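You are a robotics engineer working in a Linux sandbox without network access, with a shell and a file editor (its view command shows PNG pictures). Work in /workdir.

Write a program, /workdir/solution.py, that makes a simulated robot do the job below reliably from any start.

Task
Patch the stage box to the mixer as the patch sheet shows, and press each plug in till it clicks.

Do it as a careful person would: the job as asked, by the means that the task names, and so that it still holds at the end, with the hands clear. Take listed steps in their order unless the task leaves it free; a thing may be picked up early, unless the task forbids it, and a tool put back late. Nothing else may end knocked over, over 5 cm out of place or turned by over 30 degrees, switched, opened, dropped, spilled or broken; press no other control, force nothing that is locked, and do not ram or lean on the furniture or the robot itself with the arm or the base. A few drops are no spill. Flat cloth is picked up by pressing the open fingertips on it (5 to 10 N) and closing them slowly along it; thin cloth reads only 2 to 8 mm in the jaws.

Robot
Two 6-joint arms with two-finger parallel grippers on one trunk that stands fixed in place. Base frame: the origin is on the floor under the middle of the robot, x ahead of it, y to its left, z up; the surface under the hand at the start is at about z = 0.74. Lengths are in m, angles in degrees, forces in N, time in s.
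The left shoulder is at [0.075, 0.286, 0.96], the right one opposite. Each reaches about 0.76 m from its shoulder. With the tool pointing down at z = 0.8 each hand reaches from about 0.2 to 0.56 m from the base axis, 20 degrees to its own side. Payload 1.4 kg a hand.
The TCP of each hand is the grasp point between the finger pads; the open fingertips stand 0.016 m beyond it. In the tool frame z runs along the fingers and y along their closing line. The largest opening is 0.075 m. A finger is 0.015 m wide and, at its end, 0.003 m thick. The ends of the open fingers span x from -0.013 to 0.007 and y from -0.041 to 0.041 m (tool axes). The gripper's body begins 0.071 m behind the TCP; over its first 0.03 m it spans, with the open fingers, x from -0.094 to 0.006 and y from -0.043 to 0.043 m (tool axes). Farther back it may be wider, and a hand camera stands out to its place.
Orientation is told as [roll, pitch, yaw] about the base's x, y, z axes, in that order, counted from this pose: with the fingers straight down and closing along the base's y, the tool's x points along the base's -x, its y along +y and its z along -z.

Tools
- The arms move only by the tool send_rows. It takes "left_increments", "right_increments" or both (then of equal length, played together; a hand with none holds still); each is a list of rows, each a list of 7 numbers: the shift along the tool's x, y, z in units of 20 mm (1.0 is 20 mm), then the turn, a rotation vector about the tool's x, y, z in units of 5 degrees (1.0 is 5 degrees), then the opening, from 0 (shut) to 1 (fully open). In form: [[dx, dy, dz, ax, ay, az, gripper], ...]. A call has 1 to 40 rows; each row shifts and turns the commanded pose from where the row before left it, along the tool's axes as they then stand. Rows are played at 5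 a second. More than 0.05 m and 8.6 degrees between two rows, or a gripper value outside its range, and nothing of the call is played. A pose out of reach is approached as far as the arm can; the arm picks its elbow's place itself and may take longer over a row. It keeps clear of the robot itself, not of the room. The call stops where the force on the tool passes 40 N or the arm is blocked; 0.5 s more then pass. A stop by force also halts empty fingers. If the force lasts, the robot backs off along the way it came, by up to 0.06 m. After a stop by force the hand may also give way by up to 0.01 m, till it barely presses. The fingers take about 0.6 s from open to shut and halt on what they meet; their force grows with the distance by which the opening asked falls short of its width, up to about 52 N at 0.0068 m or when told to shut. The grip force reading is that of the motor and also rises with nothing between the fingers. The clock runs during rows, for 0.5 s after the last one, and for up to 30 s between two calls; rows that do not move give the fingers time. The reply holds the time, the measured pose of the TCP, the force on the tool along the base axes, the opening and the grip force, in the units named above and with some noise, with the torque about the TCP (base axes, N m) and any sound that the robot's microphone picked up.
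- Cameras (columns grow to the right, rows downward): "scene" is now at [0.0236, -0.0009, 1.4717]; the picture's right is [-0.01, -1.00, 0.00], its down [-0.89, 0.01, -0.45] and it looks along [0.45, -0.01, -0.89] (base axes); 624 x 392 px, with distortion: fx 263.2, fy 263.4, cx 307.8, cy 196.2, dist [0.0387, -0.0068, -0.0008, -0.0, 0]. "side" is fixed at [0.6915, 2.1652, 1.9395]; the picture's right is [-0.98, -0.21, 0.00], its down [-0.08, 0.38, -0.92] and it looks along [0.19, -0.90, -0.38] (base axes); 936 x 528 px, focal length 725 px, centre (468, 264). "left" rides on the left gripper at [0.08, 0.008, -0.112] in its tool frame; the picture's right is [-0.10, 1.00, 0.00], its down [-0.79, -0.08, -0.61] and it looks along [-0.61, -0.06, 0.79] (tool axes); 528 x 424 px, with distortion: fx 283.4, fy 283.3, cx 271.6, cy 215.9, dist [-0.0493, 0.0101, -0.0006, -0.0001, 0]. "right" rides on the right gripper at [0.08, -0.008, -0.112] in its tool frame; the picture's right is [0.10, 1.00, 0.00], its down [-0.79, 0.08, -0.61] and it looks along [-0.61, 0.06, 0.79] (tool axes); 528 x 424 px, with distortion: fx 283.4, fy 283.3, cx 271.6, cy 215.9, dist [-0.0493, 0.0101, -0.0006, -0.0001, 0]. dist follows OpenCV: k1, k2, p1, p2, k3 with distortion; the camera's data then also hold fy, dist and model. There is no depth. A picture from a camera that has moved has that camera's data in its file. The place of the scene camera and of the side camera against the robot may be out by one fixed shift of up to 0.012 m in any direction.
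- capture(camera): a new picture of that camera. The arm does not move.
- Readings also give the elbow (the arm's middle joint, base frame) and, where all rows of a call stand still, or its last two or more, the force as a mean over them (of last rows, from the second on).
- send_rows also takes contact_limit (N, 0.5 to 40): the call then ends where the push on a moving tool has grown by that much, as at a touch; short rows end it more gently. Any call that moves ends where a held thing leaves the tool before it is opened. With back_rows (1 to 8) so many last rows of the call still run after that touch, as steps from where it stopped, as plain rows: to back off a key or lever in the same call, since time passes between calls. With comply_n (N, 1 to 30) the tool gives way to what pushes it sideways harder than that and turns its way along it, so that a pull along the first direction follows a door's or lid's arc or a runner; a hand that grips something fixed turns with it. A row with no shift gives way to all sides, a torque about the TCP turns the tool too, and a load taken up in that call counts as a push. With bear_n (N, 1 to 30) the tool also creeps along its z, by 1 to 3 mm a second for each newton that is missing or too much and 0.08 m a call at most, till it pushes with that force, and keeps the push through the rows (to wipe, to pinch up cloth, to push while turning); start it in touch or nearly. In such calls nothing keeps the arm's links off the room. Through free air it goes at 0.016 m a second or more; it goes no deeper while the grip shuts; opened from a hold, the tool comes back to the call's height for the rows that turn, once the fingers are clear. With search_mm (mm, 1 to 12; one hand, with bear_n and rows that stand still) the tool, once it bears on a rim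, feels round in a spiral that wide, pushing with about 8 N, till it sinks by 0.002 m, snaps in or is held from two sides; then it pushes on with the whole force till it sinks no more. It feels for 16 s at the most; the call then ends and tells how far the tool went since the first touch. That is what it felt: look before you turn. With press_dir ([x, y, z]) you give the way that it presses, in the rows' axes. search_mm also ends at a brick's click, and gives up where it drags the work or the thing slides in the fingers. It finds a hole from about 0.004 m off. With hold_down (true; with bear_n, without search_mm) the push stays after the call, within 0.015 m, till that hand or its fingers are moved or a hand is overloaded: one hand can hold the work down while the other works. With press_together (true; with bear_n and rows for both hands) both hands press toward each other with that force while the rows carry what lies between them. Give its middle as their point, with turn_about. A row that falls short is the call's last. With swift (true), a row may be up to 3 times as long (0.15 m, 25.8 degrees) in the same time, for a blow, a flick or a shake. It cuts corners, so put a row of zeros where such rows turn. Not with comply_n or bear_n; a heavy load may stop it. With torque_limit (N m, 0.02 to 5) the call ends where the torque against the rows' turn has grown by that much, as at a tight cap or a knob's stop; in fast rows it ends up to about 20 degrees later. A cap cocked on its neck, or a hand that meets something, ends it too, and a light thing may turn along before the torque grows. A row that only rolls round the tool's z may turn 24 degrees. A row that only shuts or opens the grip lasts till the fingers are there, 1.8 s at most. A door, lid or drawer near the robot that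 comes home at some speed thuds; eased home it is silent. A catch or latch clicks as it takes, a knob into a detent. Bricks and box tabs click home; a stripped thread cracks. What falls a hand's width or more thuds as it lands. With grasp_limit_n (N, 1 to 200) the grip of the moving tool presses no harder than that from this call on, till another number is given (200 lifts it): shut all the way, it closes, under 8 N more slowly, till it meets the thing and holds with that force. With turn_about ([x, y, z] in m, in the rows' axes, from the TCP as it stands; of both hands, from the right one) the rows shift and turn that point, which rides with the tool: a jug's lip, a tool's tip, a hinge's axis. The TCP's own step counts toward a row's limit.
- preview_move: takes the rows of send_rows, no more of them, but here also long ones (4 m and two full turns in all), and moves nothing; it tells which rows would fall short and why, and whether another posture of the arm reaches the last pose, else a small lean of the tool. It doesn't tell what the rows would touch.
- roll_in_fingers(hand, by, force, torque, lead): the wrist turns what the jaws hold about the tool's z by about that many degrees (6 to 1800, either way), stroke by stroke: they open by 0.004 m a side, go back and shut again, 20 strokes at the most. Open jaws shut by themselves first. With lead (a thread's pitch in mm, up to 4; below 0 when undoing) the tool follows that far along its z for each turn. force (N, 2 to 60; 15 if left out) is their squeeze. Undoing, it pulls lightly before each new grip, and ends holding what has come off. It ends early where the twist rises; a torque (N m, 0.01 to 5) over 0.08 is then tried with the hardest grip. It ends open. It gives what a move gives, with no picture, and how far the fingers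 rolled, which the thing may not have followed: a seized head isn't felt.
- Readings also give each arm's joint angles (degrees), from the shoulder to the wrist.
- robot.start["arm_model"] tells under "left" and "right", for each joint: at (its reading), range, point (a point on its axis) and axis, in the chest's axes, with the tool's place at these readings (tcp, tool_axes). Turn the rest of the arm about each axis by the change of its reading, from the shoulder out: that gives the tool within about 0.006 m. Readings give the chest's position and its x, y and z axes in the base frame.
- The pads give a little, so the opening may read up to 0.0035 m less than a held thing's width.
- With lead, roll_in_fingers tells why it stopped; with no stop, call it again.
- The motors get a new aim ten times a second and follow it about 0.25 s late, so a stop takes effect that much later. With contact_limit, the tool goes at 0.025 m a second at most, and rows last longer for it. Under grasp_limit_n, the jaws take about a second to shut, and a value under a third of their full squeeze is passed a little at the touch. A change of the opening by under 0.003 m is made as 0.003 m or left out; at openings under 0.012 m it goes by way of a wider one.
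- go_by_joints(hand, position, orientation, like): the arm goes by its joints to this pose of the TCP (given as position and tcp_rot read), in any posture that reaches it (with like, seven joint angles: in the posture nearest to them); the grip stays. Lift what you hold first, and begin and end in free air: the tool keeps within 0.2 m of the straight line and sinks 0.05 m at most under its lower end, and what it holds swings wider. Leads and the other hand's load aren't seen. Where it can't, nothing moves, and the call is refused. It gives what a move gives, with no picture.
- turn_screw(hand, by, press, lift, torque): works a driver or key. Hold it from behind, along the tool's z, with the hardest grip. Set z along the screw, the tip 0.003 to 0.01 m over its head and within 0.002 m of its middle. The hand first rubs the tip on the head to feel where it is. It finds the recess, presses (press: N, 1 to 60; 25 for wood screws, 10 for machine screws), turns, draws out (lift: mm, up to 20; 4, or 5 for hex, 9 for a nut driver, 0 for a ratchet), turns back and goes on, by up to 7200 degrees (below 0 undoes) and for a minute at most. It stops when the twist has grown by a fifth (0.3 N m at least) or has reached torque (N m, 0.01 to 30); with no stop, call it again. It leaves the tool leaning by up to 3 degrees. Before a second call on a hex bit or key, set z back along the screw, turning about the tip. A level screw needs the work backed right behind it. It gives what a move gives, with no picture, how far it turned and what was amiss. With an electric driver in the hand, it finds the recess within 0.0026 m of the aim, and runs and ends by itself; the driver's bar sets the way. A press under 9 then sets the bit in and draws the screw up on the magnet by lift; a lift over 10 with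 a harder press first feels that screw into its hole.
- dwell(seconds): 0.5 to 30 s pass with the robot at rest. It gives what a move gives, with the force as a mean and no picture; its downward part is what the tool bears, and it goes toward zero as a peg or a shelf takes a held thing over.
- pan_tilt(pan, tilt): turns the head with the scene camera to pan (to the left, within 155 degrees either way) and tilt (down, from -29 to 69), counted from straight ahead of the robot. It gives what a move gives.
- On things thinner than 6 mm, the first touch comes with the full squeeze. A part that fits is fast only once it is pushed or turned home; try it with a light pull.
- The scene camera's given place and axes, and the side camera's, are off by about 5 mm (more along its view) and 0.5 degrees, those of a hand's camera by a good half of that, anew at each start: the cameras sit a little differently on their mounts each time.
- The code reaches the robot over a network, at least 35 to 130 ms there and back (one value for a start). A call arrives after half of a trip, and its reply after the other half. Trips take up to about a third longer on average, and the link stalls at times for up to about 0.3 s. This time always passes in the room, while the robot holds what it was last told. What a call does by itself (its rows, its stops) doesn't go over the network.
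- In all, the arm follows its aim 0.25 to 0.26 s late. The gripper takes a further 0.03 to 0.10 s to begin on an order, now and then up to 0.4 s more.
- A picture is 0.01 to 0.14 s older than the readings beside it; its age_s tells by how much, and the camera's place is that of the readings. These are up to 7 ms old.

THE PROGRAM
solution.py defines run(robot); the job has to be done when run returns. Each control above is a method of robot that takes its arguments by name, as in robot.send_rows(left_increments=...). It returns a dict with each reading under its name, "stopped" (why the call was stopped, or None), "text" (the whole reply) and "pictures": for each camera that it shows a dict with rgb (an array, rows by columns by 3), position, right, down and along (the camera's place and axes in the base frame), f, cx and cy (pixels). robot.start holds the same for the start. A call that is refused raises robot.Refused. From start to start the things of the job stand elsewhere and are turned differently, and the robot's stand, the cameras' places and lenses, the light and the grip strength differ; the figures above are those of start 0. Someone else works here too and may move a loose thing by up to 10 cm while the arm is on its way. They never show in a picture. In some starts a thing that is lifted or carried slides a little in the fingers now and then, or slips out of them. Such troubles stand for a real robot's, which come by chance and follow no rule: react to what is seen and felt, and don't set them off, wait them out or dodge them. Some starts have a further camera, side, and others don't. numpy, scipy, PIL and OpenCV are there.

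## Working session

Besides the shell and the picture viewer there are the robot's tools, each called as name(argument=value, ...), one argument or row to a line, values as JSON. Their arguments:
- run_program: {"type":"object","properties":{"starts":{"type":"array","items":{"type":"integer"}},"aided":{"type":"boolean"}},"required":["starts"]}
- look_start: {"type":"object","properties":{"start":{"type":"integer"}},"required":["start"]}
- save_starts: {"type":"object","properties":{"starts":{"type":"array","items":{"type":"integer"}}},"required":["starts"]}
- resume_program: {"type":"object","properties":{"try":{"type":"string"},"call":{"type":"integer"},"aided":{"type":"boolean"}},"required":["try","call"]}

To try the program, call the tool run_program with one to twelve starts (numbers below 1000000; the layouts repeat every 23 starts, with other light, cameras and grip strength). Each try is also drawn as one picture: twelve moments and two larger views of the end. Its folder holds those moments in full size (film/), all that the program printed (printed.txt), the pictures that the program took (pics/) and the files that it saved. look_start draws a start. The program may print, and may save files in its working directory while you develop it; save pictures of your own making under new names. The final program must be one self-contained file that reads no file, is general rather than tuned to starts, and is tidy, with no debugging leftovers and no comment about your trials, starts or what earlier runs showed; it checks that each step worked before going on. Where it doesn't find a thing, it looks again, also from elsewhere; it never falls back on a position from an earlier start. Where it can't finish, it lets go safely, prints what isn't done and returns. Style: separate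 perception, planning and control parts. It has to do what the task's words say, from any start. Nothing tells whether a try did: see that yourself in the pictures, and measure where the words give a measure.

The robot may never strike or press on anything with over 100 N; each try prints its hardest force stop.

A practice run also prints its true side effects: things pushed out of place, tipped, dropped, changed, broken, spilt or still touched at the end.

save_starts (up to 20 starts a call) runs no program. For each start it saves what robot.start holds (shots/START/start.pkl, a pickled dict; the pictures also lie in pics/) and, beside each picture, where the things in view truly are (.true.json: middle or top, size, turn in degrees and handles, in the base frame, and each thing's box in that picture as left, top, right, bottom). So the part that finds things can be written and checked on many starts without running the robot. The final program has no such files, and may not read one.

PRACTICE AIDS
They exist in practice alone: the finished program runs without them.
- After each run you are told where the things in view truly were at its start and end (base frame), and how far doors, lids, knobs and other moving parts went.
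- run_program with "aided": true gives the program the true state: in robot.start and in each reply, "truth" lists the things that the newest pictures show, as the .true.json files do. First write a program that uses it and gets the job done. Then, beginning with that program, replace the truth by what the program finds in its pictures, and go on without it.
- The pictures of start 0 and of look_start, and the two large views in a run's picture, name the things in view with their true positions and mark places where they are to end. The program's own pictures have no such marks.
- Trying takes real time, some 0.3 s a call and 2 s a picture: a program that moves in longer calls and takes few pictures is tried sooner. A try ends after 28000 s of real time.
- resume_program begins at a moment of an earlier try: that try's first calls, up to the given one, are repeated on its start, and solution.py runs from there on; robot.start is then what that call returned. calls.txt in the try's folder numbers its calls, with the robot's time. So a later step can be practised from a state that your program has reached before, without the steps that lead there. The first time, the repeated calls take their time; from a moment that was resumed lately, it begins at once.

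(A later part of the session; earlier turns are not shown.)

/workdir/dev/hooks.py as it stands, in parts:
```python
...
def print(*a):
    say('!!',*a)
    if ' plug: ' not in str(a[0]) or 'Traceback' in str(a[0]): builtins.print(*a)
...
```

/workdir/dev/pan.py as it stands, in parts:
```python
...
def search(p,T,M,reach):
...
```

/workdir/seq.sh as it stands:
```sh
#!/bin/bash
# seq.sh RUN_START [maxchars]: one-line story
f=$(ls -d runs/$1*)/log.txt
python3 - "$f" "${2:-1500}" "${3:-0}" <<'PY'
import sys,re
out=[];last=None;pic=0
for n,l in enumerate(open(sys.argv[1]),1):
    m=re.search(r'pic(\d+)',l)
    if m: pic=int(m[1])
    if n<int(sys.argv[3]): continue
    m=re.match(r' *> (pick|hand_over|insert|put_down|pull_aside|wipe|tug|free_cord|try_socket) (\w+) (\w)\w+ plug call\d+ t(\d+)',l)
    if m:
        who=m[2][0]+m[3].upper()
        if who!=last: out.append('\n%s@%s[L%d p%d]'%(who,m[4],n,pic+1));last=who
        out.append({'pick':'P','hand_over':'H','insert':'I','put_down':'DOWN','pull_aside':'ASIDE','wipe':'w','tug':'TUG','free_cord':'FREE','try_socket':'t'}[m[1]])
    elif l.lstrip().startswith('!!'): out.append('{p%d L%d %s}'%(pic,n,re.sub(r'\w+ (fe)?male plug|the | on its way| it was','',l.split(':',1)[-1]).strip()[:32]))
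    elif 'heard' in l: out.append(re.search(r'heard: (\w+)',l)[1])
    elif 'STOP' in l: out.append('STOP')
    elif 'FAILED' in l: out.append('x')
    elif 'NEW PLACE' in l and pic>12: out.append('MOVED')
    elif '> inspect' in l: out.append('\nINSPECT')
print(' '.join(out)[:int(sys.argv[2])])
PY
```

run_program(
  starts=[113,114,115,119,120,122,126,129,130,146,147,150],
)

```text
start 113: the program ran to its end; ended at 2210 s after 1680 calls; force stops 0; side effects: none; picture: runs/042_start113/film.png
truly, at the start (base frame, m): red lead middle [0.531, -0.392, 0.744]; red female plug middle [0.389, -0.371, 0.75], turned 86.0 degrees; red male plug middle [0.387, -0.421, 0.75], turned -36.0 degrees; blue lead middle [0.474, 0.125, 0.744]; blue female plug middle [0.347, 0.185, 0.75], turned 152.0 degrees; blue male plug middle [0.326, 0.14, 0.75], turned 147.0 degrees; yellow lead middle [0.514, 0.335, 0.745]; yellow female plug middle [0.375, 0.388, 0.75], turned -120.0 degrees; yellow male plug middle [0.374, 0.34, 0.75], turned -72.0 degrees; green lead middle [0.563, -0.303, 0.744]; green female plug middle [0.422, -0.276, 0.75], turned -21.0 degrees; green male plug middle [0.417, -0.327, 0.75], turned -111.0 degrees; orange lead middle [0.494, 0.265, 0.745]; orange female plug middle [0.358, 0.29, 0.75], turned -82.0 degrees; orange male plug middle [0.344, 0.246, 0.75], turned 102.0 degrees; six channel mixer middle [0.372, -0.052, 0.77], turned -96.0 degrees
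truly, at the end (base frame, m): red lead middle [0.564, -0.043, 0.833]; red female plug middle [0.562, 0.049, 0.818], turned 0.0 degrees; red male plug middle [0.441, -0.037, 0.816], turned -6.0 degrees; blue lead middle [0.556, 0.074, 0.853]; blue female plug middle [0.558, 0.006, 0.817], turned 1.0 degrees; blue male plug middle [0.45, 0.051, 0.816], turned -6.0 degrees; yellow lead middle [0.526, -0.048, 0.858]; yellow female plug middle [0.558, -0.038, 0.817], turned 1.0 degrees; yellow male plug middle [0.427, -0.168, 0.816], turned -5.0 degrees; green lead middle [0.551, -0.02, 0.899]; green female plug middle [0.558, -0.126, 0.817], turned -1.0 degrees; green male plug middle [0.445, 0.007, 0.816], turned -6.0 degrees; orange lead middle [0.479, -0.214, 0.863]; orange female plug middle [0.558, -0.17, 0.817], turned 0.0 degrees; orange male plug middle [0.43, -0.124, 0.817], turned -8.0 degrees; six channel mixer middle [0.372, -0.052, 0.77], turned -96.0 degrees
Not done: the red female plug is not in stage box socket A
SEATED 9 oF1

start 114: the program ran to its end; ended at 1968 s after 1622 calls; force stops 0; side effects: none; picture: runs/042_start114/film.png
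truly, at the start (base frame, m): red lead middle [0.542, -0.425, 0.744]; red female plug middle [0.436, -0.326, 0.75], turned 52.0 degrees; red male plug middle [0.407, -0.368, 0.75], turned -101.0 degrees; blue lead middle [0.545, 0.265, 0.744]; blue female plug middle [0.408, 0.219, 0.75], turned -57.0 degrees; blue male plug middle [0.43, 0.174, 0.75], turned 101.0 degrees; yellow lead middle [0.517, 0.524, 0.744]; yellow female plug middle [0.386, 0.462, 0.75], turned 108.0 degrees; yellow male plug middle [0.414, 0.421, 0.75], turned -46.0 degrees; green lead middle [0.534, -0.205, 0.744]; green female plug middle [0.389, -0.202, 0.75], turned -76.0 degrees; green male plug middle [0.395, -0.251, 0.75], turned -64.0 degrees; orange lead middle [0.502, 0.389, 0.744]; orange female plug middle [0.362, 0.352, 0.75], turned 97.0 degrees; orange male plug middle [0.382, 0.306, 0.75], turned -57.0 degrees; six channel mixer middle [0.342, -0.018, 0.77], turned -91.0 degrees
truly, at the end (base frame, m): red lead middle [0.522, -0.003, 0.865]; red female plug middle [0.508, 0.1, 0.817], turned -2.0 degrees; red male plug middle [0.409, 0.003, 0.816], turned -2.0 degrees; blue lead middle [0.514, 0.112, 0.832]; blue female plug middle [0.508, 0.056, 0.817], turned 1.0 degrees; blue male plug middle [0.409, 0.091, 0.816], turned 0.0 degrees; yellow lead middle [0.497, -0.023, 0.875]; yellow female plug middle [0.508, 0.012, 0.817], turned 0.0 degrees; yellow male plug middle [0.406, -0.129, 0.817], turned 0.0 degrees; green lead middle [0.432, -0.017, 0.842]; green female plug middle [0.508, -0.075, 0.817], turned -1.0 degrees; green male plug middle [0.41, 0.047, 0.816], turned 0.0 degrees; orange lead middle [0.447, -0.174, 0.877]; orange female plug middle [0.508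, -0.12, 0.817], turned -1.0 degrees; orange male plug middle [0.407, -0.085, 0.816], turned -2.0 degrees
All leads are patched as the sheet shows.
SEATED 10 rF1

start 115: the program ran to its end; ended at 2079 s after 1591 calls; force stops 0; side effects: none; picture: runs/042_start115/film.png
truly, at the start (base frame, m): red lead middle [0.552, -0.407, 0.744]; red female plug middle [0.408, -0.423, 0.75], turned 101.0 degrees; red male plug middle [0.421, -0.471, 0.75], turned -52.0 degrees; blue lead middle [0.509, 0.07, 0.744]; blue female plug middle [0.367, 0.098, 0.75], turned -86.0 degrees; blue male plug middle [0.365, 0.048, 0.75], turned 72.0 degrees; yellow lead middle [0.391, 0.282, 0.745]; yellow female plug middle [0.259, 0.342, 0.75], turned -106.0 degrees; yellow male plug middle [0.246, 0.293, 0.75], turned -107.0 degrees; green lead middle [0.391, -0.358, 0.744]; green female plug middle [0.254, -0.309, 0.75], turned -94.0 degrees; green male plug middle [0.244, -0.358, 0.75], turned -83.0 degrees; orange lead middle [0.431, 0.263, 0.748]; orange female plug middle [0.288, 0.232, 0.75], turned 8.0 degrees; orange male plug middle [0.311, 0.185, 0.75], turned -71.0 degrees; six channel mixer middle [0.329, -0.131, 0.77], turned -87.0 degrees
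truly, at the end (base frame, m): red lead middle [0.521, -0.101, 0.88]; red female plug middle [0.507, -0.014, 0.817], turned 3.0 degrees; red male plug middle [0.395, -0.106, 0.816], turned 2.0 degrees; blue lead middle [0.496, -0.036, 0.848]; blue female plug middle [0.51, -0.058, 0.817], turned 5.0 degrees; blue male plug middle [0.39, -0.018, 0.816], turned 4.0 degrees; yellow lead middle [0.527, -0.197, 0.881]; yellow female plug middle [0.513, -0.102, 0.817], turned 3.0 degrees; yellow male plug middle [0.401, -0.238, 0.816], turned 3.0 degrees; green lead middle [0.517, -0.113, 0.894]; green female plug middle [0.518, -0.19, 0.817], turned 1.0 degrees; green male plug middle [0.393, -0.062, 0.816], turned 3.0 degrees; orange lead middle [0.505, -0.156, 0.839]; orange female plug middle [0.521, -0.234, 0.817], turned 5.0 degrees; orange male plug middle [0.399, -0.194, 0.816], turned 5.0 degrees; six channel mixer middle [0.329, -0.131, 0.77], turned -87.0 degrees
All leads are patched as the sheet shows.
SEATED 10 oF1 gF1

start 119: the program ran to its end; ended at 1985 s after 1553 calls; force stops 0; side effects: none; picture: runs/042_start119/film.png
truly, at the start (base frame, m): red lead middle [0.432, -0.423, 0.744]; red female plug middle [0.288, -0.404, 0.75], turned 87.0 degrees; red male plug middle [0.289, -0.454, 0.75], turned -66.0 degrees; blue lead middle [0.536, 0.057, 0.744]; blue female plug middle [0.42, 0.142, 0.75], turned -174.0 degrees; blue male plug middle [0.394, 0.099, 0.75], turned 134.0 degrees; yellow lead middle [0.505, 0.336, 0.744]; yellow female plug middle [0.364, 0.371, 0.75], turned 68.0 degrees; yellow male plug middle [0.359, 0.321, 0.75], turned -86.0 degrees; green lead middle [0.468, -0.29, 0.744]; green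 female plug middle [0.323, -0.294, 0.75], turned -39.0 degrees; green male plug middle [0.332, -0.343, 0.75], turned -122.0 degrees; orange lead middle [0.463, 0.208, 0.744]; orange female plug middle [0.319, 0.226, 0.75], turned 75.0 degrees; orange male plug middle [0.32, 0.176, 0.75], turned -79.0 degrees; six channel mixer middle [0.334, -0.112, 0.77], turned -92.0 degrees
truly, at the end (base frame, m): red lead middle [0.503, -0.112, 0.851]; red female plug middle [0.5, -0.009, 0.817], turned -7.0 degrees; red male plug middle [0.4, -0.092, 0.816], turned -2.0 degrees; blue lead middle [0.524, -0.063, 0.858]; blue female plug middle [0.495, -0.053, 0.817], turned -5.0 degrees; blue male plug middle [0.405, -0.005, 0.817], turned -2.0 degrees; yellow lead middle [0.49, -0.143, 0.858]; yellow female plug middle [0.492, -0.096, 0.817], turned -6.0 degrees; yellow male plug middle [0.396, -0.224, 0.816], turned -1.0 degrees; green lead middle [0.509, -0.09, 0.882]; green female plug middle [0.483, -0.184, 0.817], turned -6.0 degrees; green male plug middle [0.403, -0.048, 0.816], turned -2.0 degrees; orange lead middle [0.505, -0.224, 0.833]; orange female plug middle [0.478, -0.227, 0.817], turned -5.0 degrees; orange male plug middle [0.398, -0.18, 0.816], turned -3.0 degrees; six channel mixer middle [0.334, -0.112, 0.77], turned -92.0 degrees
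All leads are patched as the sheet shows.
SEATED 10 gF1

start 120: the program ran to its end; ended at 2294 s after 1880 calls; force stops 0; side effects: none; picture: runs/042_start120/film.png
truly, at the start (base frame, m): red lead middle [0.453, -0.503, 0.744]; red female plug middle [0.309, -0.493, 0.75], turned 85.0 degrees; red male plug middle [0.312, -0.543, 0.75], turned -63.0 degrees; blue lead middle [0.541, 0.019, 0.744]; blue female plug middle [0.41, 0.074, 0.75], turned 79.0 degrees; blue male plug middle [0.393, 0.027, 0.75], turned 128.0 degrees; yellow lead middle [0.415, 0.373, 0.744]; yellow female plug middle [0.283, 0.316, 0.75], turned 106.0 degrees; yellow male plug middle [0.309, 0.273, 0.75], turned -48.0 degrees; green lead middle [0.571, -0.388, 0.744]; green female plug middle [0.472, -0.355, 0.75], turned 66.0 degrees; green male plug middle [0.452, -0.401, 0.75], turned -101.0 degrees; orange lead middle [0.467, 0.099, 0.744]; orange female plug middle [0.341, 0.161, 0.75], turned 124.0 degrees; orange male plug middle [0.319, 0.116, 0.75], turned -118.0 degrees; six channel mixer middle [0.392, -0.153, 0.77], turned -89.0 degrees
truly, at the end (base frame, m): red lead middle [0.539, -0.135, 0.844]; red female plug middle [0.558, -0.05, 0.817], turned 0.0 degrees; red male plug middle [0.457, -0.13, 0.816], turned 3.0 degrees; blue lead middle [0.559, -0.017, 0.897]; blue female plug middle [0.558, -0.094, 0.817], turned 1.0 degrees; blue male plug middle [0.457, -0.042, 0.816], turned 2.0 degrees; yellow lead middle [0.545, -0.246, 0.846]; yellow female plug middle [0.56, -0.139, 0.818], turned -1.0 degrees; yellow male plug middle [0.459, -0.262, 0.816], turned 2.0 degrees; green lead middle [0.551, -0.125, 0.873]; green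 female plug middle [0.559, -0.226, 0.817], turned -11.0 degrees; green male plug middle [0.457, -0.087, 0.817], turned 1.0 degrees; orange lead middle [0.547, -0.182, 0.837]; orange female plug middle [0.559, -0.27, 0.817], turned 0.0 degrees; orange male plug middle [0.459, -0.218, 0.816], turned 0.0 degrees; six channel mixer middle [0.392, -0.153, 0.77], turned -89.0 degrees
All leads are patched as the sheet shows.
SEATED 10 oF5 yF2 yM1

start 122: the program ran to its end; ended at 2085 s after 1525 calls; force stops 0; side effects: none; picture: runs/042_start122/film.png
truly, at the start (base frame, m): red lead middle [0.586, -0.505, 0.744]; red female plug middle [0.456, -0.442, 0.75], turned 78.0 degrees; red male plug middle [0.441, -0.49, 0.75], turned -87.0 degrees; blue lead middle [0.561, 0.015, 0.744]; blue female plug middle [0.419, 0.042, 0.75], turned -87.0 degrees; blue male plug middle [0.416, -0.008, 0.75], turned 72.0 degrees; yellow lead middle [0.446, 0.349, 0.744]; yellow female plug middle [0.303, 0.324, 0.75], turned 92.0 degrees; yellow male plug middle [0.319, 0.277, 0.75], turned -62.0 degrees; green lead middle [0.474, -0.405, 0.744]; green female plug middle [0.348, -0.399, 0.75], turned 86.0 degrees; green male plug middle [0.333, -0.446, 0.75], turned -108.0 degrees; orange lead middle [0.485, 0.087, 0.744]; orange female plug middle [0.369, 0.153, 0.75], turned 69.0 degrees; orange male plug middle [0.339, 0.113, 0.75], turned -140.0 degrees; six channel mixer middle [0.385, -0.177, 0.77], turned -89.0 degrees
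truly, at the end (base frame, m): red lead middle [0.518, -0.139, 0.82]; red female plug middle [0.576, -0.062, 0.817], turned -1.0 degrees; red male plug middle [0.451, -0.154, 0.816], turned 0.0 degrees; blue lead middle [0.557, -0.08, 0.852]; blue female plug middle [0.576, -0.107, 0.817], turned 2.0 degrees; blue male plug middle [0.449, -0.066, 0.816], turned 1.0 degrees; yellow lead middle [0.548, -0.191, 0.842]; yellow female plug middle [0.575, -0.151, 0.817], turned 1.0 degrees; yellow male plug middle [0.452, -0.286, 0.817], turned 3.0 degrees; green lead middle [0.576, -0.138, 0.884]; green female plug middle [0.575, -0.238, 0.817], turned -1.0 degrees; green male plug middle [0.45, -0.11, 0.816], turned 1.0 degrees; orange lead middle [0.572, -0.225, 0.861]; orange female plug middle [0.573, -0.283, 0.817], turned 1.0 degrees; orange male plug middle [0.452, -0.242, 0.816], turned 0.0 degrees; six channel mixer middle [0.385, -0.177, 0.77], turned -89.0 degrees
All leads are patched as the sheet shows.
SEATED 10 bF1

start 126: the program ran to its end; ended at 2001 s after 1590 calls; force stops 0; side effects: none; picture: runs/042_start126/film.png
truly, at the start (base frame, m): red lead middle [0.495, -0.366, 0.745]; red female plug middle [0.352, -0.38, 0.75], turned 20.0 degrees; red male plug middle [0.362, -0.429, 0.75], turned -75.0 degrees; blue lead middle [0.458, 0.128, 0.744]; blue female plug middle [0.329, 0.186, 0.75], turned -171.0 degrees; blue male plug middle [0.311, 0.14, 0.75], turned 127.0 degrees; yellow lead middle [0.568, 0.398, 0.744]; yellow female plug middle [0.424, 0.386, 0.75], turned 102.0 degrees; yellow male plug middle [0.435, 0.337, 0.75], turned 14.0 degrees; green lead middle [0.427, -0.321, 0.744]; green female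 plug middle [0.312, -0.234, 0.75], turned -116.0 degrees; green male plug middle [0.286, -0.278, 0.75], turned -70.0 degrees; orange lead middle [0.427, 0.32, 0.744]; orange female plug middle [0.283, 0.307, 0.75], turned -79.0 degrees; orange male plug middle [0.295, 0.258, 0.75], turned -71.0 degrees; six channel mixer middle [0.379, -0.046, 0.77], turned -92.0 degrees
truly, at the end (base frame, m): red lead middle [0.567, -0.044, 0.867]; red female plug middle [0.558, 0.05, 0.817], turned -1.0 degrees; red male plug middle [0.446, -0.026, 0.816], turned -1.0 degrees; blue lead middle [0.547, 0.089, 0.843]; blue female plug middle [0.558, 0.006, 0.817], turned 0.0 degrees; blue male plug middle [0.449, 0.062, 0.816], turned -1.0 degrees; yellow lead middle [0.563, -0.141, 0.862]; yellow female plug middle [0.559, -0.038, 0.817], turned 0.0 degrees; yellow male plug middle [0.443, -0.158, 0.817], turned -1.0 degrees; green lead middle [0.493, -0.118, 0.868]; green female plug middle [0.558, -0.126, 0.817], turned -2.0 degrees; green male plug middle [0.447, 0.018, 0.816], turned -3.0 degrees; orange lead middle [0.549, -0.088, 0.837]; orange female plug middle [0.558, -0.171, 0.817], turned -1.0 degrees; orange male plug middle [0.443, -0.113, 0.816], turned -2.0 degrees; six channel mixer middle [0.379, -0.046, 0.77], turned -92.0 degrees
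All leads are patched as the sheet shows.
SEATED 10 yF1

start 129: the program ran to its end; ended at 1847 s after 1494 calls; force stops 0; side effects: none; picture: runs/042_start129/film.png
truly, at the start (base frame, m): red lead middle [0.459, -0.347, 0.745]; red female plug middle [0.316, -0.329, 0.75], turned 81.0 degrees; red male plug middle [0.316, -0.378, 0.75], turned 96.0 degrees; blue lead middle [0.489, 0.232, 0.744]; blue female plug middle [0.345, 0.244, 0.75], turned -80.0 degrees; blue male plug middle [0.348, 0.194, 0.75], turned 78.0 degrees; yellow lead middle [0.544, 0.443, 0.747]; yellow female plug middle [0.417, 0.488, 0.75], turned -29.0 degrees; yellow male plug middle [0.398, 0.445, 0.75], turned 83.0 degrees; green lead middle [0.546, -0.284, 0.745]; green female plug middle [0.408, -0.233, 0.75], turned -100.0 degrees; green male plug middle [0.402, -0.284, 0.75], turned -116.0 degrees; orange lead middle [0.519, 0.365, 0.745]; orange female plug middle [0.376, 0.359, 0.75], turned 101.0 degrees; orange male plug middle [0.384, 0.311, 0.75], turned 97.0 degrees; six channel mixer middle [0.378, 0.003, 0.77], turned -91.0 degrees
truly, at the end (base frame, m): red lead middle [0.569, 0.013, 0.884]; red female plug middle [0.567, 0.115, 0.817], turned -3.0 degrees; red male plug middle [0.445, 0.024, 0.816], turned -1.0 degrees; blue lead middle [0.559, 0.121, 0.828]; blue female plug middle [0.566, 0.071, 0.817], turned 0.0 degrees; blue male plug middle [0.446, 0.112, 0.816], turned -1.0 degrees; yellow lead middle [0.481, -0.013, 0.849]; yellow female plug middle [0.564, 0.027, 0.817], turned -1.0 degrees; yellow male plug middle [0.442, -0.108, 0.816], turned 0.0 degrees; green lead middle [0.565, 0.039, 0.888]; green female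 plug middle [0.562, -0.062, 0.817], turned -3.0 degrees; green male plug middle [0.446, 0.068, 0.816], turned -2.0 degrees; orange lead middle [0.528, -0.043, 0.842]; orange female plug middle [0.559, -0.105, 0.817], turned 0.0 degrees; orange male plug middle [0.442, -0.065, 0.816], turned -1.0 degrees
All leads are patched as the sheet shows.
SEATED 10 oF1

start 130: the program ran to its end; ended at 1882 s after 1514 calls; force stops 0; side effects: none; picture: runs/042_start130/film.png
truly, at the start (base frame, m): red lead middle [0.548, -0.307, 0.744]; red female plug middle [0.403, -0.307, 0.75], turned 94.0 degrees; red male plug middle [0.41, -0.357, 0.75], turned -58.0 degrees; blue lead middle [0.472, 0.13, 0.768]; blue female plug middle [0.372, 0.23, 0.75], turned -46.0 degrees; blue male plug middle [0.345, 0.188, 0.75], turned -128.0 degrees; yellow lead middle [0.498, 0.491, 0.744]; yellow female plug middle [0.358, 0.455, 0.75], turned 97.0 degrees; yellow male plug middle [0.377, 0.409, 0.75], turned -57.0 degrees; green lead middle [0.448, -0.203, 0.744]; green female plug middle [0.302, -0.191, 0.75], turned -138.0 degrees; green male plug middle [0.309, -0.24, 0.75], turned 163.0 degrees; orange lead middle [0.4, 0.23, 0.744]; orange female plug middle [0.278, 0.308, 0.75], turned 50.0 degrees; orange male plug middle [0.258, 0.263, 0.75], turned -104.0 degrees; six channel mixer middle [0.319, -0.013, 0.77], turned -90.0 degrees
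truly, at the end (base frame, m): red lead middle [0.51, -0.015, 0.872]; red female plug middle [0.51, 0.083, 0.817], turned -3.0 degrees; red male plug middle [0.386, 0.008, 0.816], turned -1.0 degrees; blue lead middle [0.474, -0.001, 0.837]; blue female plug middle [0.509, 0.039, 0.817], turned -1.0 degrees; blue male plug middle [0.387, 0.096, 0.816], turned -1.0 degrees; yellow lead middle [0.487, -0.049, 0.875]; yellow female plug middle [0.507, -0.006, 0.817], turned -2.0 degrees; yellow male plug middle [0.385, -0.124, 0.816], turned 0.0 degrees; green lead middle [0.486, -0.057, 0.876]; green female plug middle [0.503, -0.092, 0.817], turned -5.0 degrees; green male plug middle [0.387, 0.052, 0.816], turned 1.0 degrees; orange lead middle [0.49, -0.05, 0.835]; orange female plug middle [0.501, -0.137, 0.817], turned -2.0 degrees; orange male plug middle [0.385, -0.08, 0.816], turned 1.0 degrees
All leads are patched as the sheet shows.
SEATED 10 oF1

start 146: the program ran to its end; ended at 2229 s after 1696 calls; force stops 1, the hardest at 42 N; side effects: none; picture: runs/042_start146/film.png
truly, at the start (base frame, m): red lead middle [0.459, -0.421, 0.745]; red female plug middle [0.32, -0.449, 0.75], turned 93.0 degrees; red male plug middle [0.332, -0.497, 0.75], turned 120.0 degrees; blue lead middle [0.375, 0.161, 0.744]; blue female plug middle [0.233, 0.131, 0.75], turned -65.0 degrees; blue male plug middle [0.25, 0.084, 0.75], turned 97.0 degrees; yellow lead middle [0.469, 0.324, 0.746]; yellow female plug middle [0.333, 0.371, 0.75], turned -100.0 degrees; yellow male plug middle [0.323, 0.325, 0.75], turned -84.0 degrees; green lead middle [0.43, -0.351, 0.745]; green female plug middle [0.285, -0.336, 0.75], turned -90.0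 degrees; green male plug middle [0.289, -0.386, 0.75], turned 95.0 degrees; orange lead middle [0.45, 0.276, 0.744]; orange female plug middle [0.307, 0.243, 0.75], turned -68.0 degrees; orange male plug middle [0.327, 0.199, 0.75], turned -65.0 degrees; six channel mixer middle [0.279, -0.116, 0.77], turned -94.0 degrees
truly, at the end (base frame, m): red lead middle [0.451, -0.096, 0.864]; red female plug middle [0.459, -0.011, 0.817], turned -1.0 degrees; red male plug middle [0.347, -0.098, 0.816], turned -3.0 degrees; blue lead middle [0.428, -0.011, 0.814]; blue female plug middle [0.459, -0.055, 0.817], turned 1.0 degrees; blue male plug middle [0.353, -0.011, 0.817], turned -4.0 degrees; yellow lead middle [0.439, -0.226, 0.887]; yellow female plug middle [0.459, -0.103, 0.818], turned -1.0 degrees; yellow male plug middle [0.338, -0.23, 0.816], turned -2.0 degrees; green lead middle [0.468, -0.085, 0.86]; green female plug middle [0.459, -0.187, 0.817], turned -1.0 degrees; green male plug middle [0.35, -0.055, 0.816], turned -5.0 degrees; orange lead middle [0.435, -0.15, 0.84]; orange female plug middle [0.458, -0.231, 0.817], turned -1.0 degrees; orange male plug middle [0.341, -0.186, 0.817], turned -3.0 degrees; six channel mixer middle [0.279, -0.116, 0.77], turned -94.0 degrees
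All leads are patched as the sheet shows.
SEATED 10

start 147: the program ran to its end; ended at 2800 s after 2129 calls; force stops 1, the hardest at 40 N; side effects: none; picture: runs/042_start147/film.png
truly, at the start (base frame, m): red lead middle [0.556, -0.413, 0.745]; red female plug middle [0.412, -0.411, 0.75], turned 79.0 degrees; red male plug middle [0.418, -0.46, 0.75], turned 96.0 degrees; blue lead middle [0.608, 0.044, 0.744]; blue female plug middle [0.494, 0.129, 0.75], turned -175.0 degrees; blue male plug middle [0.467, 0.087, 0.75], turned 169.0 degrees; yellow lead middle [0.598, 0.305, 0.744]; yellow female plug middle [0.461, 0.353, 0.75], turned 63.0 degrees; yellow male plug middle [0.452, 0.304, 0.75], turned -91.0 degrees; green lead middle [0.587, -0.351, 0.745]; green female plug middle [0.45, -0.303, 0.75], turned -105.0 degrees; green male plug middle [0.443, -0.351, 0.75], turned -94.0 degrees; orange lead middle [0.486, 0.215, 0.744]; orange female plug middle [0.341, 0.22, 0.75], turned 80.0 degrees; orange male plug middle [0.347, 0.17, 0.75], turned -74.0 degrees; six channel mixer middle [0.374, -0.116, 0.77], turned -88.0 degrees
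truly, at the end (base frame, m): red lead middle [0.552, -0.096, 0.858]; red female plug middle [0.532, 0.003, 0.818], turned 4.0 degrees; red male plug middle [0.439, -0.091, 0.816], turned 1.0 degrees; blue lead middle [0.544, -0.035, 0.805]; blue female plug middle [0.537, -0.04, 0.817], turned 6.0 degrees; blue male plug middle [0.567, 0.082, 0.75], turned 20.0 degrees; yellow lead middle [0.537, -0.123, 0.862]; yellow female plug middle [0.542, -0.084, 0.817], turned 7.0 degrees; yellow male plug middle [0.445, -0.223, 0.816], turned 5.0 degrees; green lead middle [0.502, -0.18, 0.88]; green female plug middle [0.551, -0.171, 0.817], turned 7.0 degrees; green male plug middle [0.438, -0.048, 0.816], turned -1.0 degrees; orange lead middle [0.542, -0.196, 0.837]; orange female plug middle [0.556, -0.216, 0.817], turned 7.0 degrees; orange male plug middle [0.442, -0.179, 0.816], turned 4.0 degrees; six channel mixer middle [0.374, -0.116, 0.77], turned -88.0 degrees
TIME UP
SEATED 9 oM1 yF1 bM3

start 150: the program ran to its end; ended at 1830 s after 1475 calls; force stops 0; side effects: none; picture: runs/042_start150/film.png
truly, at the start (base frame, m): red lead middle [0.542, -0.479, 0.744]; red female plug middle [0.398, -0.475, 0.75], turned 93.0 degrees; red male plug middle [0.403, -0.525, 0.75], turned -60.0 degrees; blue lead middle [0.529, 0.032, 0.745]; blue female plug middle [0.374, 0.061, 0.75], turned 78.0 degrees; blue male plug middle [0.401, 0.017, 0.75], turned 66.0 degrees; yellow lead middle [0.407, 0.329, 0.744]; yellow female plug middle [0.27, 0.281, 0.75], turned 102.0 degrees; yellow male plug middle [0.294, 0.237, 0.75], turned -52.0 degrees; green lead middle [0.385, -0.356, 0.744]; green female plug middle [0.242, -0.374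, 0.75], turned -69.0 degrees; green male plug middle [0.255, -0.422, 0.75], turned -60.0 degrees; orange lead middle [0.544, 0.083, 0.745]; orange female plug middle [0.433, 0.169, 0.75], turned -117.0 degrees; orange male plug middle [0.404, 0.134, 0.75], turned 68.0 degrees; six channel mixer middle [0.329, -0.159, 0.77], turned -85.0 degrees
truly, at the end (base frame, m): red lead middle [0.511, -0.149, 0.891]; red female plug middle [0.508, -0.05, 0.817], turned -1.0 degrees; red male plug middle [0.393, -0.131, 0.816], turned 4.0 degrees; blue lead middle [0.491, -0.028, 0.828]; blue female plug middle [0.508, -0.094, 0.817], turned 1.0 degrees; blue male plug middle [0.385, -0.043, 0.816], turned 5.0 degrees; yellow lead middle [0.514, -0.237, 0.899]; yellow female plug middle [0.508, -0.138, 0.817], turned 1.0 degrees; yellow male plug middle [0.405, -0.262, 0.817], turned 6.0 degrees; green lead middle [0.507, -0.119, 0.878]; green female plug middle [0.508, -0.226, 0.817], turned -2.0 degrees; green male plug middle [0.39, -0.087, 0.816], turned 6.0 degrees; orange lead middle [0.435, -0.287, 0.833]; orange female plug middle [0.508, -0.27, 0.817], turned 0.0 degrees; orange male plug middle [0.401, -0.218, 0.816], turned 6.0 degrees; six channel mixer middle [0.329, -0.159, 0.77], turned -85.0 degrees
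All leads are patched as the sheet shows.
SEATED 10
```

```bash
cd /workdir && cat > rep.py <<'EOF'
import re,sys,glob
for d in sorted(glob.glob('runs/%s_start*'%sys.argv[1])):
    T=open(d+'/log.txt').read()
    if '> inspect' not in T: continue
    o=[]
    for l in T[T.index('> inspect'):].split('\n'):
        s=l.strip()
        if s.startswith('> inspect'): o.append('\n   INS'+re.search(r' t\d+',s).group(0))
        elif s.startswith('look_into'):
            o+=['%s%s%s'%(c[0],k[0].upper(),h) for c,k,h in re.findall(r"'(\w+) (\w+) plug': np.float64\(([-\d.]+)",s) if abs(float(h))>1.0]
        elif s.startswith('> pick'): w=s.split();o.append('|'+w[2][0]+w[3][0].upper())
        elif s.startswith('picks'): o.append(s.split("'")[1][:-4] if "'" in s else 'nopick')
        elif s.startswith('> press_again'): o.append('P')
        elif s.startswith('press ') and not s.startswith('press 0N'):
            if o[-1].startswith('P'): o[-1]='P'+s.split()[1]
        elif 'FAILED' in s: o.append('lag!')
        elif 'STOP' in s: o.append('STOP')
        elif 'heard' in s: o.append(re.search('heard: (\w+)',s).group(1))
        elif s.startswith('> give_way'): o.append('gw')
        elif s.startswith('!!') and 'not home' not in s and 'SEATED' not in s and 'All' not in s: o.append('['+s.split(':')[-1][:40]+']')
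    print(d[5:],*o)
EOF
python3 rep.py 042
```

```text
042_start113 
   INS t1579 oF1.9 |oF oF2.0 1.2 right R34 b32 f45 [ the right hand does not see the orange ] |oF oF1.9 1.3 right R34 b32 f45 P38N |yF 2.0 right R34 b32 f15 P34N STOP |rF 1.1 left R34 b32 f-30 P30N STOP 
   INS t1935 rF2.2 |rF rF2.3 1.1 left R34 b32 f-30 P30N STOP 
   INS t2118 rF2.5 [ the red female plug is not in stage box]
042_start114 
   INS t1648 |gF 1.1 right R32 b19 f45 P38N |oF 1.3 right R32 b19 f30 P38N |bM 0.2 left R32 b19 f0 P38N 
   INS t1907
042_start115 
   INS t1745 |gF 0.8 right R32 b19 f45 [ the green female plug is not in the rig] |gF 1.2 right R32 b19 f45 P38N |bF 3.2 right R32 b19 f-15 P38N |yM 0.2 right R32 b19 f0 P38N 
   INS t2011
042_start119 
   INS t1692 |gF 1.5 right R32 b19 f45 P38N |yF 1.7 right R34 b32 f15 P38N |rF 1.0 left R34 b32 f-30 P34N STOP 
   INS t1914
042_start120 
   INS t1779 |gF 0.7 right R32 b19 f45 P38N |oF 1.0 right R32 b19 f30 lag! [ the right hand did not get to its place] |oF 1.4 right R34 b32 f45 lag! [ the right hand did not get to its place] |oF 1.3 right R32 b19 f15 lag! [ the right hand did not get to its place] |yF 1.7 right R32 b19 f15 lag! [ the right hand did not get to its place] |yF 2.1 right R34 b32 f15 P34N STOP |oF 1.4 right R34 b32 f45 [ the orange female plug is not in the ri] |oF 1.4 right R34 b32 f30 [ the orange female plug is not in the ri] |oF 1.4 right R34 b32 f45 P34N STOP 
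   INS t2230 yF1.4
042_start122 
   INS t1591 bF1.4 |yF 2.2 right R34 b32 f15 P34N STOP |bF bF1.8 3.8 right R36 b45 f-45 lag! [ the right hand did not get to its place] |bF bF1.4 4.1 right R36 b45 f-45 P38N |rF rF1.1 1.4 left R36 b45 f-45 P26N STOP 
   INS t2006
042_start126 
   INS t1658 |gF 2.5 right R34 b32 f-30 P38N |yF 2.5 right R34 b32 f15 [ the right hand does not see the yellow ] |yF 3.0 right R34 b32 f15 P34N STOP |bF 3.6 right R36 b45 f0 P30N STOP 
   INS t1951
042_start129 
   INS t1583 |oF 1.5 right R34 b32 f45 P34N STOP |rF 0.6 left R36 b45 f-45 P30N STOP |bM 0.2 left R32 b19 f0 P38N 
   INS t1797
042_start130 
   INS t1550 yF1.2 |gF 0.6 right R32 b19 f45 P38N |oF 1.1 right R32 b19 f30 lag! [ the right hand did not get to its place] |oF 1.3 right R34 b32 f45 P38N |rF 1.0 left R32 b19 f-30 P38N 
   INS t1819
042_start146 
   INS t1809 bF2.2 |gF 0.6 right R32 b19 f45 P34N STOP |oF 1.2 right R32 b19 f30 P38N lag! gw |bF bF2.0 2.4 left R34 b32 f-45 P34N STOP |rF 1.0 left R32 b19 f-30 P38N 
   INS t2180 yF1.2
042_start147 
   INS t1990 yF1.5 rF1.7 |gF 0.4 right R32 b19 f-15 P38N |yF 0.8 right R34 b32 f-30 lag! [ the right hand did not get to its place] |yF 1.0 right R34 b32 f-30 P34N |rF rF1.3 |bF 4.8 left R36 b100 f158 snap |gM 2.4 right N8 b125 f-61 snap |oM 0.4 right R32 b19 f-15 P38N [!! TIME UP]
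042_start150 
   INS t1525 yM1.1 |yF 0.8 right R32 b19 f-45 P38N |bF 2.7 right R34 b32 f-45 P38N |rF 1.1 left R34 b32 f-30 P30N STOP 
   INS t1757/workdir/rep.py:18: SyntaxWarning: invalid escape sequence '\w'
  elif 'heard' in s: o.append(re.search('heard: (\w+)',s).group(1))
```

```bash
cd /workdir && ./seq.sh 042_start147 6000
```

```text
gF@114[L36 p16] P H H I t snap 
bF@280[L101 p33] P H I t snap 
oF@390[L152 p46] P H I t snap 
oM@534[L211 p59] P {p69 L228 is nowhere to be seen} P H I t snap 
yF@735[L285 p86] P H I t snap 
rF@885[L342 p99] P H I t snap 
rM@1032[L396 p112] P H H I t snap 
yM@1210[L459 p129] P H I t snap 
bM@1323[L512 p142] P x TUG x H x {p148 L539 right arm was held up} FREE x H pop H I t STOP t STOP t STOP t t t {p189 L799 does not go in} H H I t t STOP t t t t {p235 L1131 does not go in} DOWN 
INSPECT MOVED {p244 L1191 not home in its socket} {p244 L1192 not home in its socket} {p244 L1193 not home in its socket} {p244 L1194 not home in its socket} {p244 L1195 not home in its socket} 
gF@2077[L1196 p245] P 
yF@2168[L1233 p252] P x {p255 L1247 right hand did not get to its pl} P 
rF@2275[L1281 p260] P 
bF@2289[L1290 p262] P H H I t snap 
gM@2604[L1382 p290] P H I t snap 
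oM@2748[L1434 p303] P {p306 L1463 !! TIME UP} {p306 L1464 !! SEATED 9 oM1 yF1 bM3}
```

```bash
cd /workdir && awk '/> inspect/{f=1} f' runs/042_start113/log.txt | grep -v "sight \[" | awk '/> pick red/{f=1} /> inspect/{f=0} f' | grep -v "^  pic" | cut -c1-230
```

```text
> pick red female plug call1508 t1871 cpu140
 > locate red female plug call1508 t1871 cpu140
  look_into_sockets {'red female plug': np.float64(0.2)}
 picks ['1.1 left R34 b32 f-30 o32', '1.2 left R34 b32 f-45 o32']
 pic200 left fit red female share 0.98 n76 sc3.3 fr0.21 st1 [-2.1  1.5 -1.6  0.7 -0.9 -0.4] 
 settle [ 0.5  0.9 -1.4  0.   0.4 -0. ]
 pic201 left fit red female share 0.90 n69 sc3.6 fr0.21 st1 [-1.5 -0.3  1.  -0.5 -0.4 -1.6] 
 follow lag [-1.5  0.2 13.1] F [-3.3  1.3  3. ]
 follow lag [ 0.9 -0.5 10.1] F [-0.5  1.   4. ]
 follow lag [ 2.5 -1.4  9.4] F [-2.2  0.8  4.3]
 settle [-7.2  0.2 -6.1 -0.1 -0.9 -0. ]
 > press_again red female plug call1524 t1903 cpu142
  press 10N [-0.8 -0.5 -2.6  0.6 -0.  -0.3]
  #1526 left {} t1906 F [-0.9 -0.7 18.7] w 0.0186   []
  press 14N [-1.2  0.1 -4.5  0.8  0.2 -0.3]
  #1527 left {} t1907 F [ 1.5 -1.9 20.5] w 0.0183   []
  press 18N [-4.1  1.6 -7.6  1.   0.9 -0.1]
  #1528 left {} t1908 F [ 2.1 -0.9 23.3] w 0.0183   []
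  press 22N [-5.   1.  -9.1  0.9  1.1 -0.2]
  #1529 left {} t1909 F [-2.2  0.9 25.7] w 0.0183   []
  press 26N [ -7.6   2.  -15.4   1.2   1.9  -0.3]
  #1530 left {} t1910 F [-6.5  4.2 29.6] w 0.0183   []
  press 30N [ -8.7   0.9 -17.3   1.4   2.2  -0.5]
  #1531 left {} t1912 F [-6.5  4.   1.5] w 0.0183 STOP stopped in row 3 (left hand): the arm was blocked; the commanded pose is now the measured one ['stopped in row 3 (left hand): the arm was blocked; the commanded pose is now th
  press 34N [ 2.7 -1.2  0.   0.5 -1.1 -0.4]
  press 0N [ 3.6  1.   1.3  0.4 -0.9 -0.2]
> pick red female plug call1578 t2007 cpu148
 > locate red female plug call1578 t2007 cpu148
  look_into_sockets {'red female plug': np.float64(2.3)}
 picks ['1.1 left R34 b32 f-30 o32', '1.2 left R34 b32 f-45 o32']
 pic216 left fit red female share 0.66 n51 sc3.2 fr0.34 st1 [-1.8  2.8 -0.8 -0.7 -1.3 -0.6] 
 settle [-0.1 -0.6 -0.6  0.1  0.3 -0.1]
 pic217 left fit red female share 0.85 n66 sc1.7 fr0.22 st1 [ 0.7 -0.2 -0.2 -1.1 -0.9 -2. ] 
 settle [-1.3 -0.1 -4.2  0.4 -0.   0.1]
 > press_again red female plug call1606 t2084 cpu151
  press 10N [ 2.9 -2.5 -2.7  0.  -0.4 -0.5]
  press 14N [ 0.8 -1.9 -4.7  0.1 -0.1 -0.6]
  press 18N [ 0.3 -2.  -6.1  0.1  0.1 -0.6]
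  #1610 left {} t2092 F [-0.2 -0.6 20.9] w 0.0183   []
  press 22N [-2.6 -1.2 -9.1  0.3  0.6 -0.6]
  #1611 left {} t2093 F [ 0.1  0.2 23.8] w 0.0183   []
  press 26N [ -4.3  -0.7 -13.6   0.5   1.2  -0.6]
  #1612 left {} t2094 F [ 0.4 -0.8 26.3] w 0.0183   []
  press 30N [ -5.9  -0.1 -17.2   0.6   1.7  -0.6]
  #1613 left {} t2096 F [-5.6  3.8  3.3] w 0.0183 STOP stopped in row 3 (left hand): the arm was blocked; the commanded pose is now the measured one ['stopped in row 3 (left hand): the arm was blocked; the commanded pose is now th
  press 34N [ 4.3 -1.2 -0.9 -0.2 -0.9 -0.3]
  press 0N [ 4.  -1.6  0.7 -0.1 -1.  -0.2]
```

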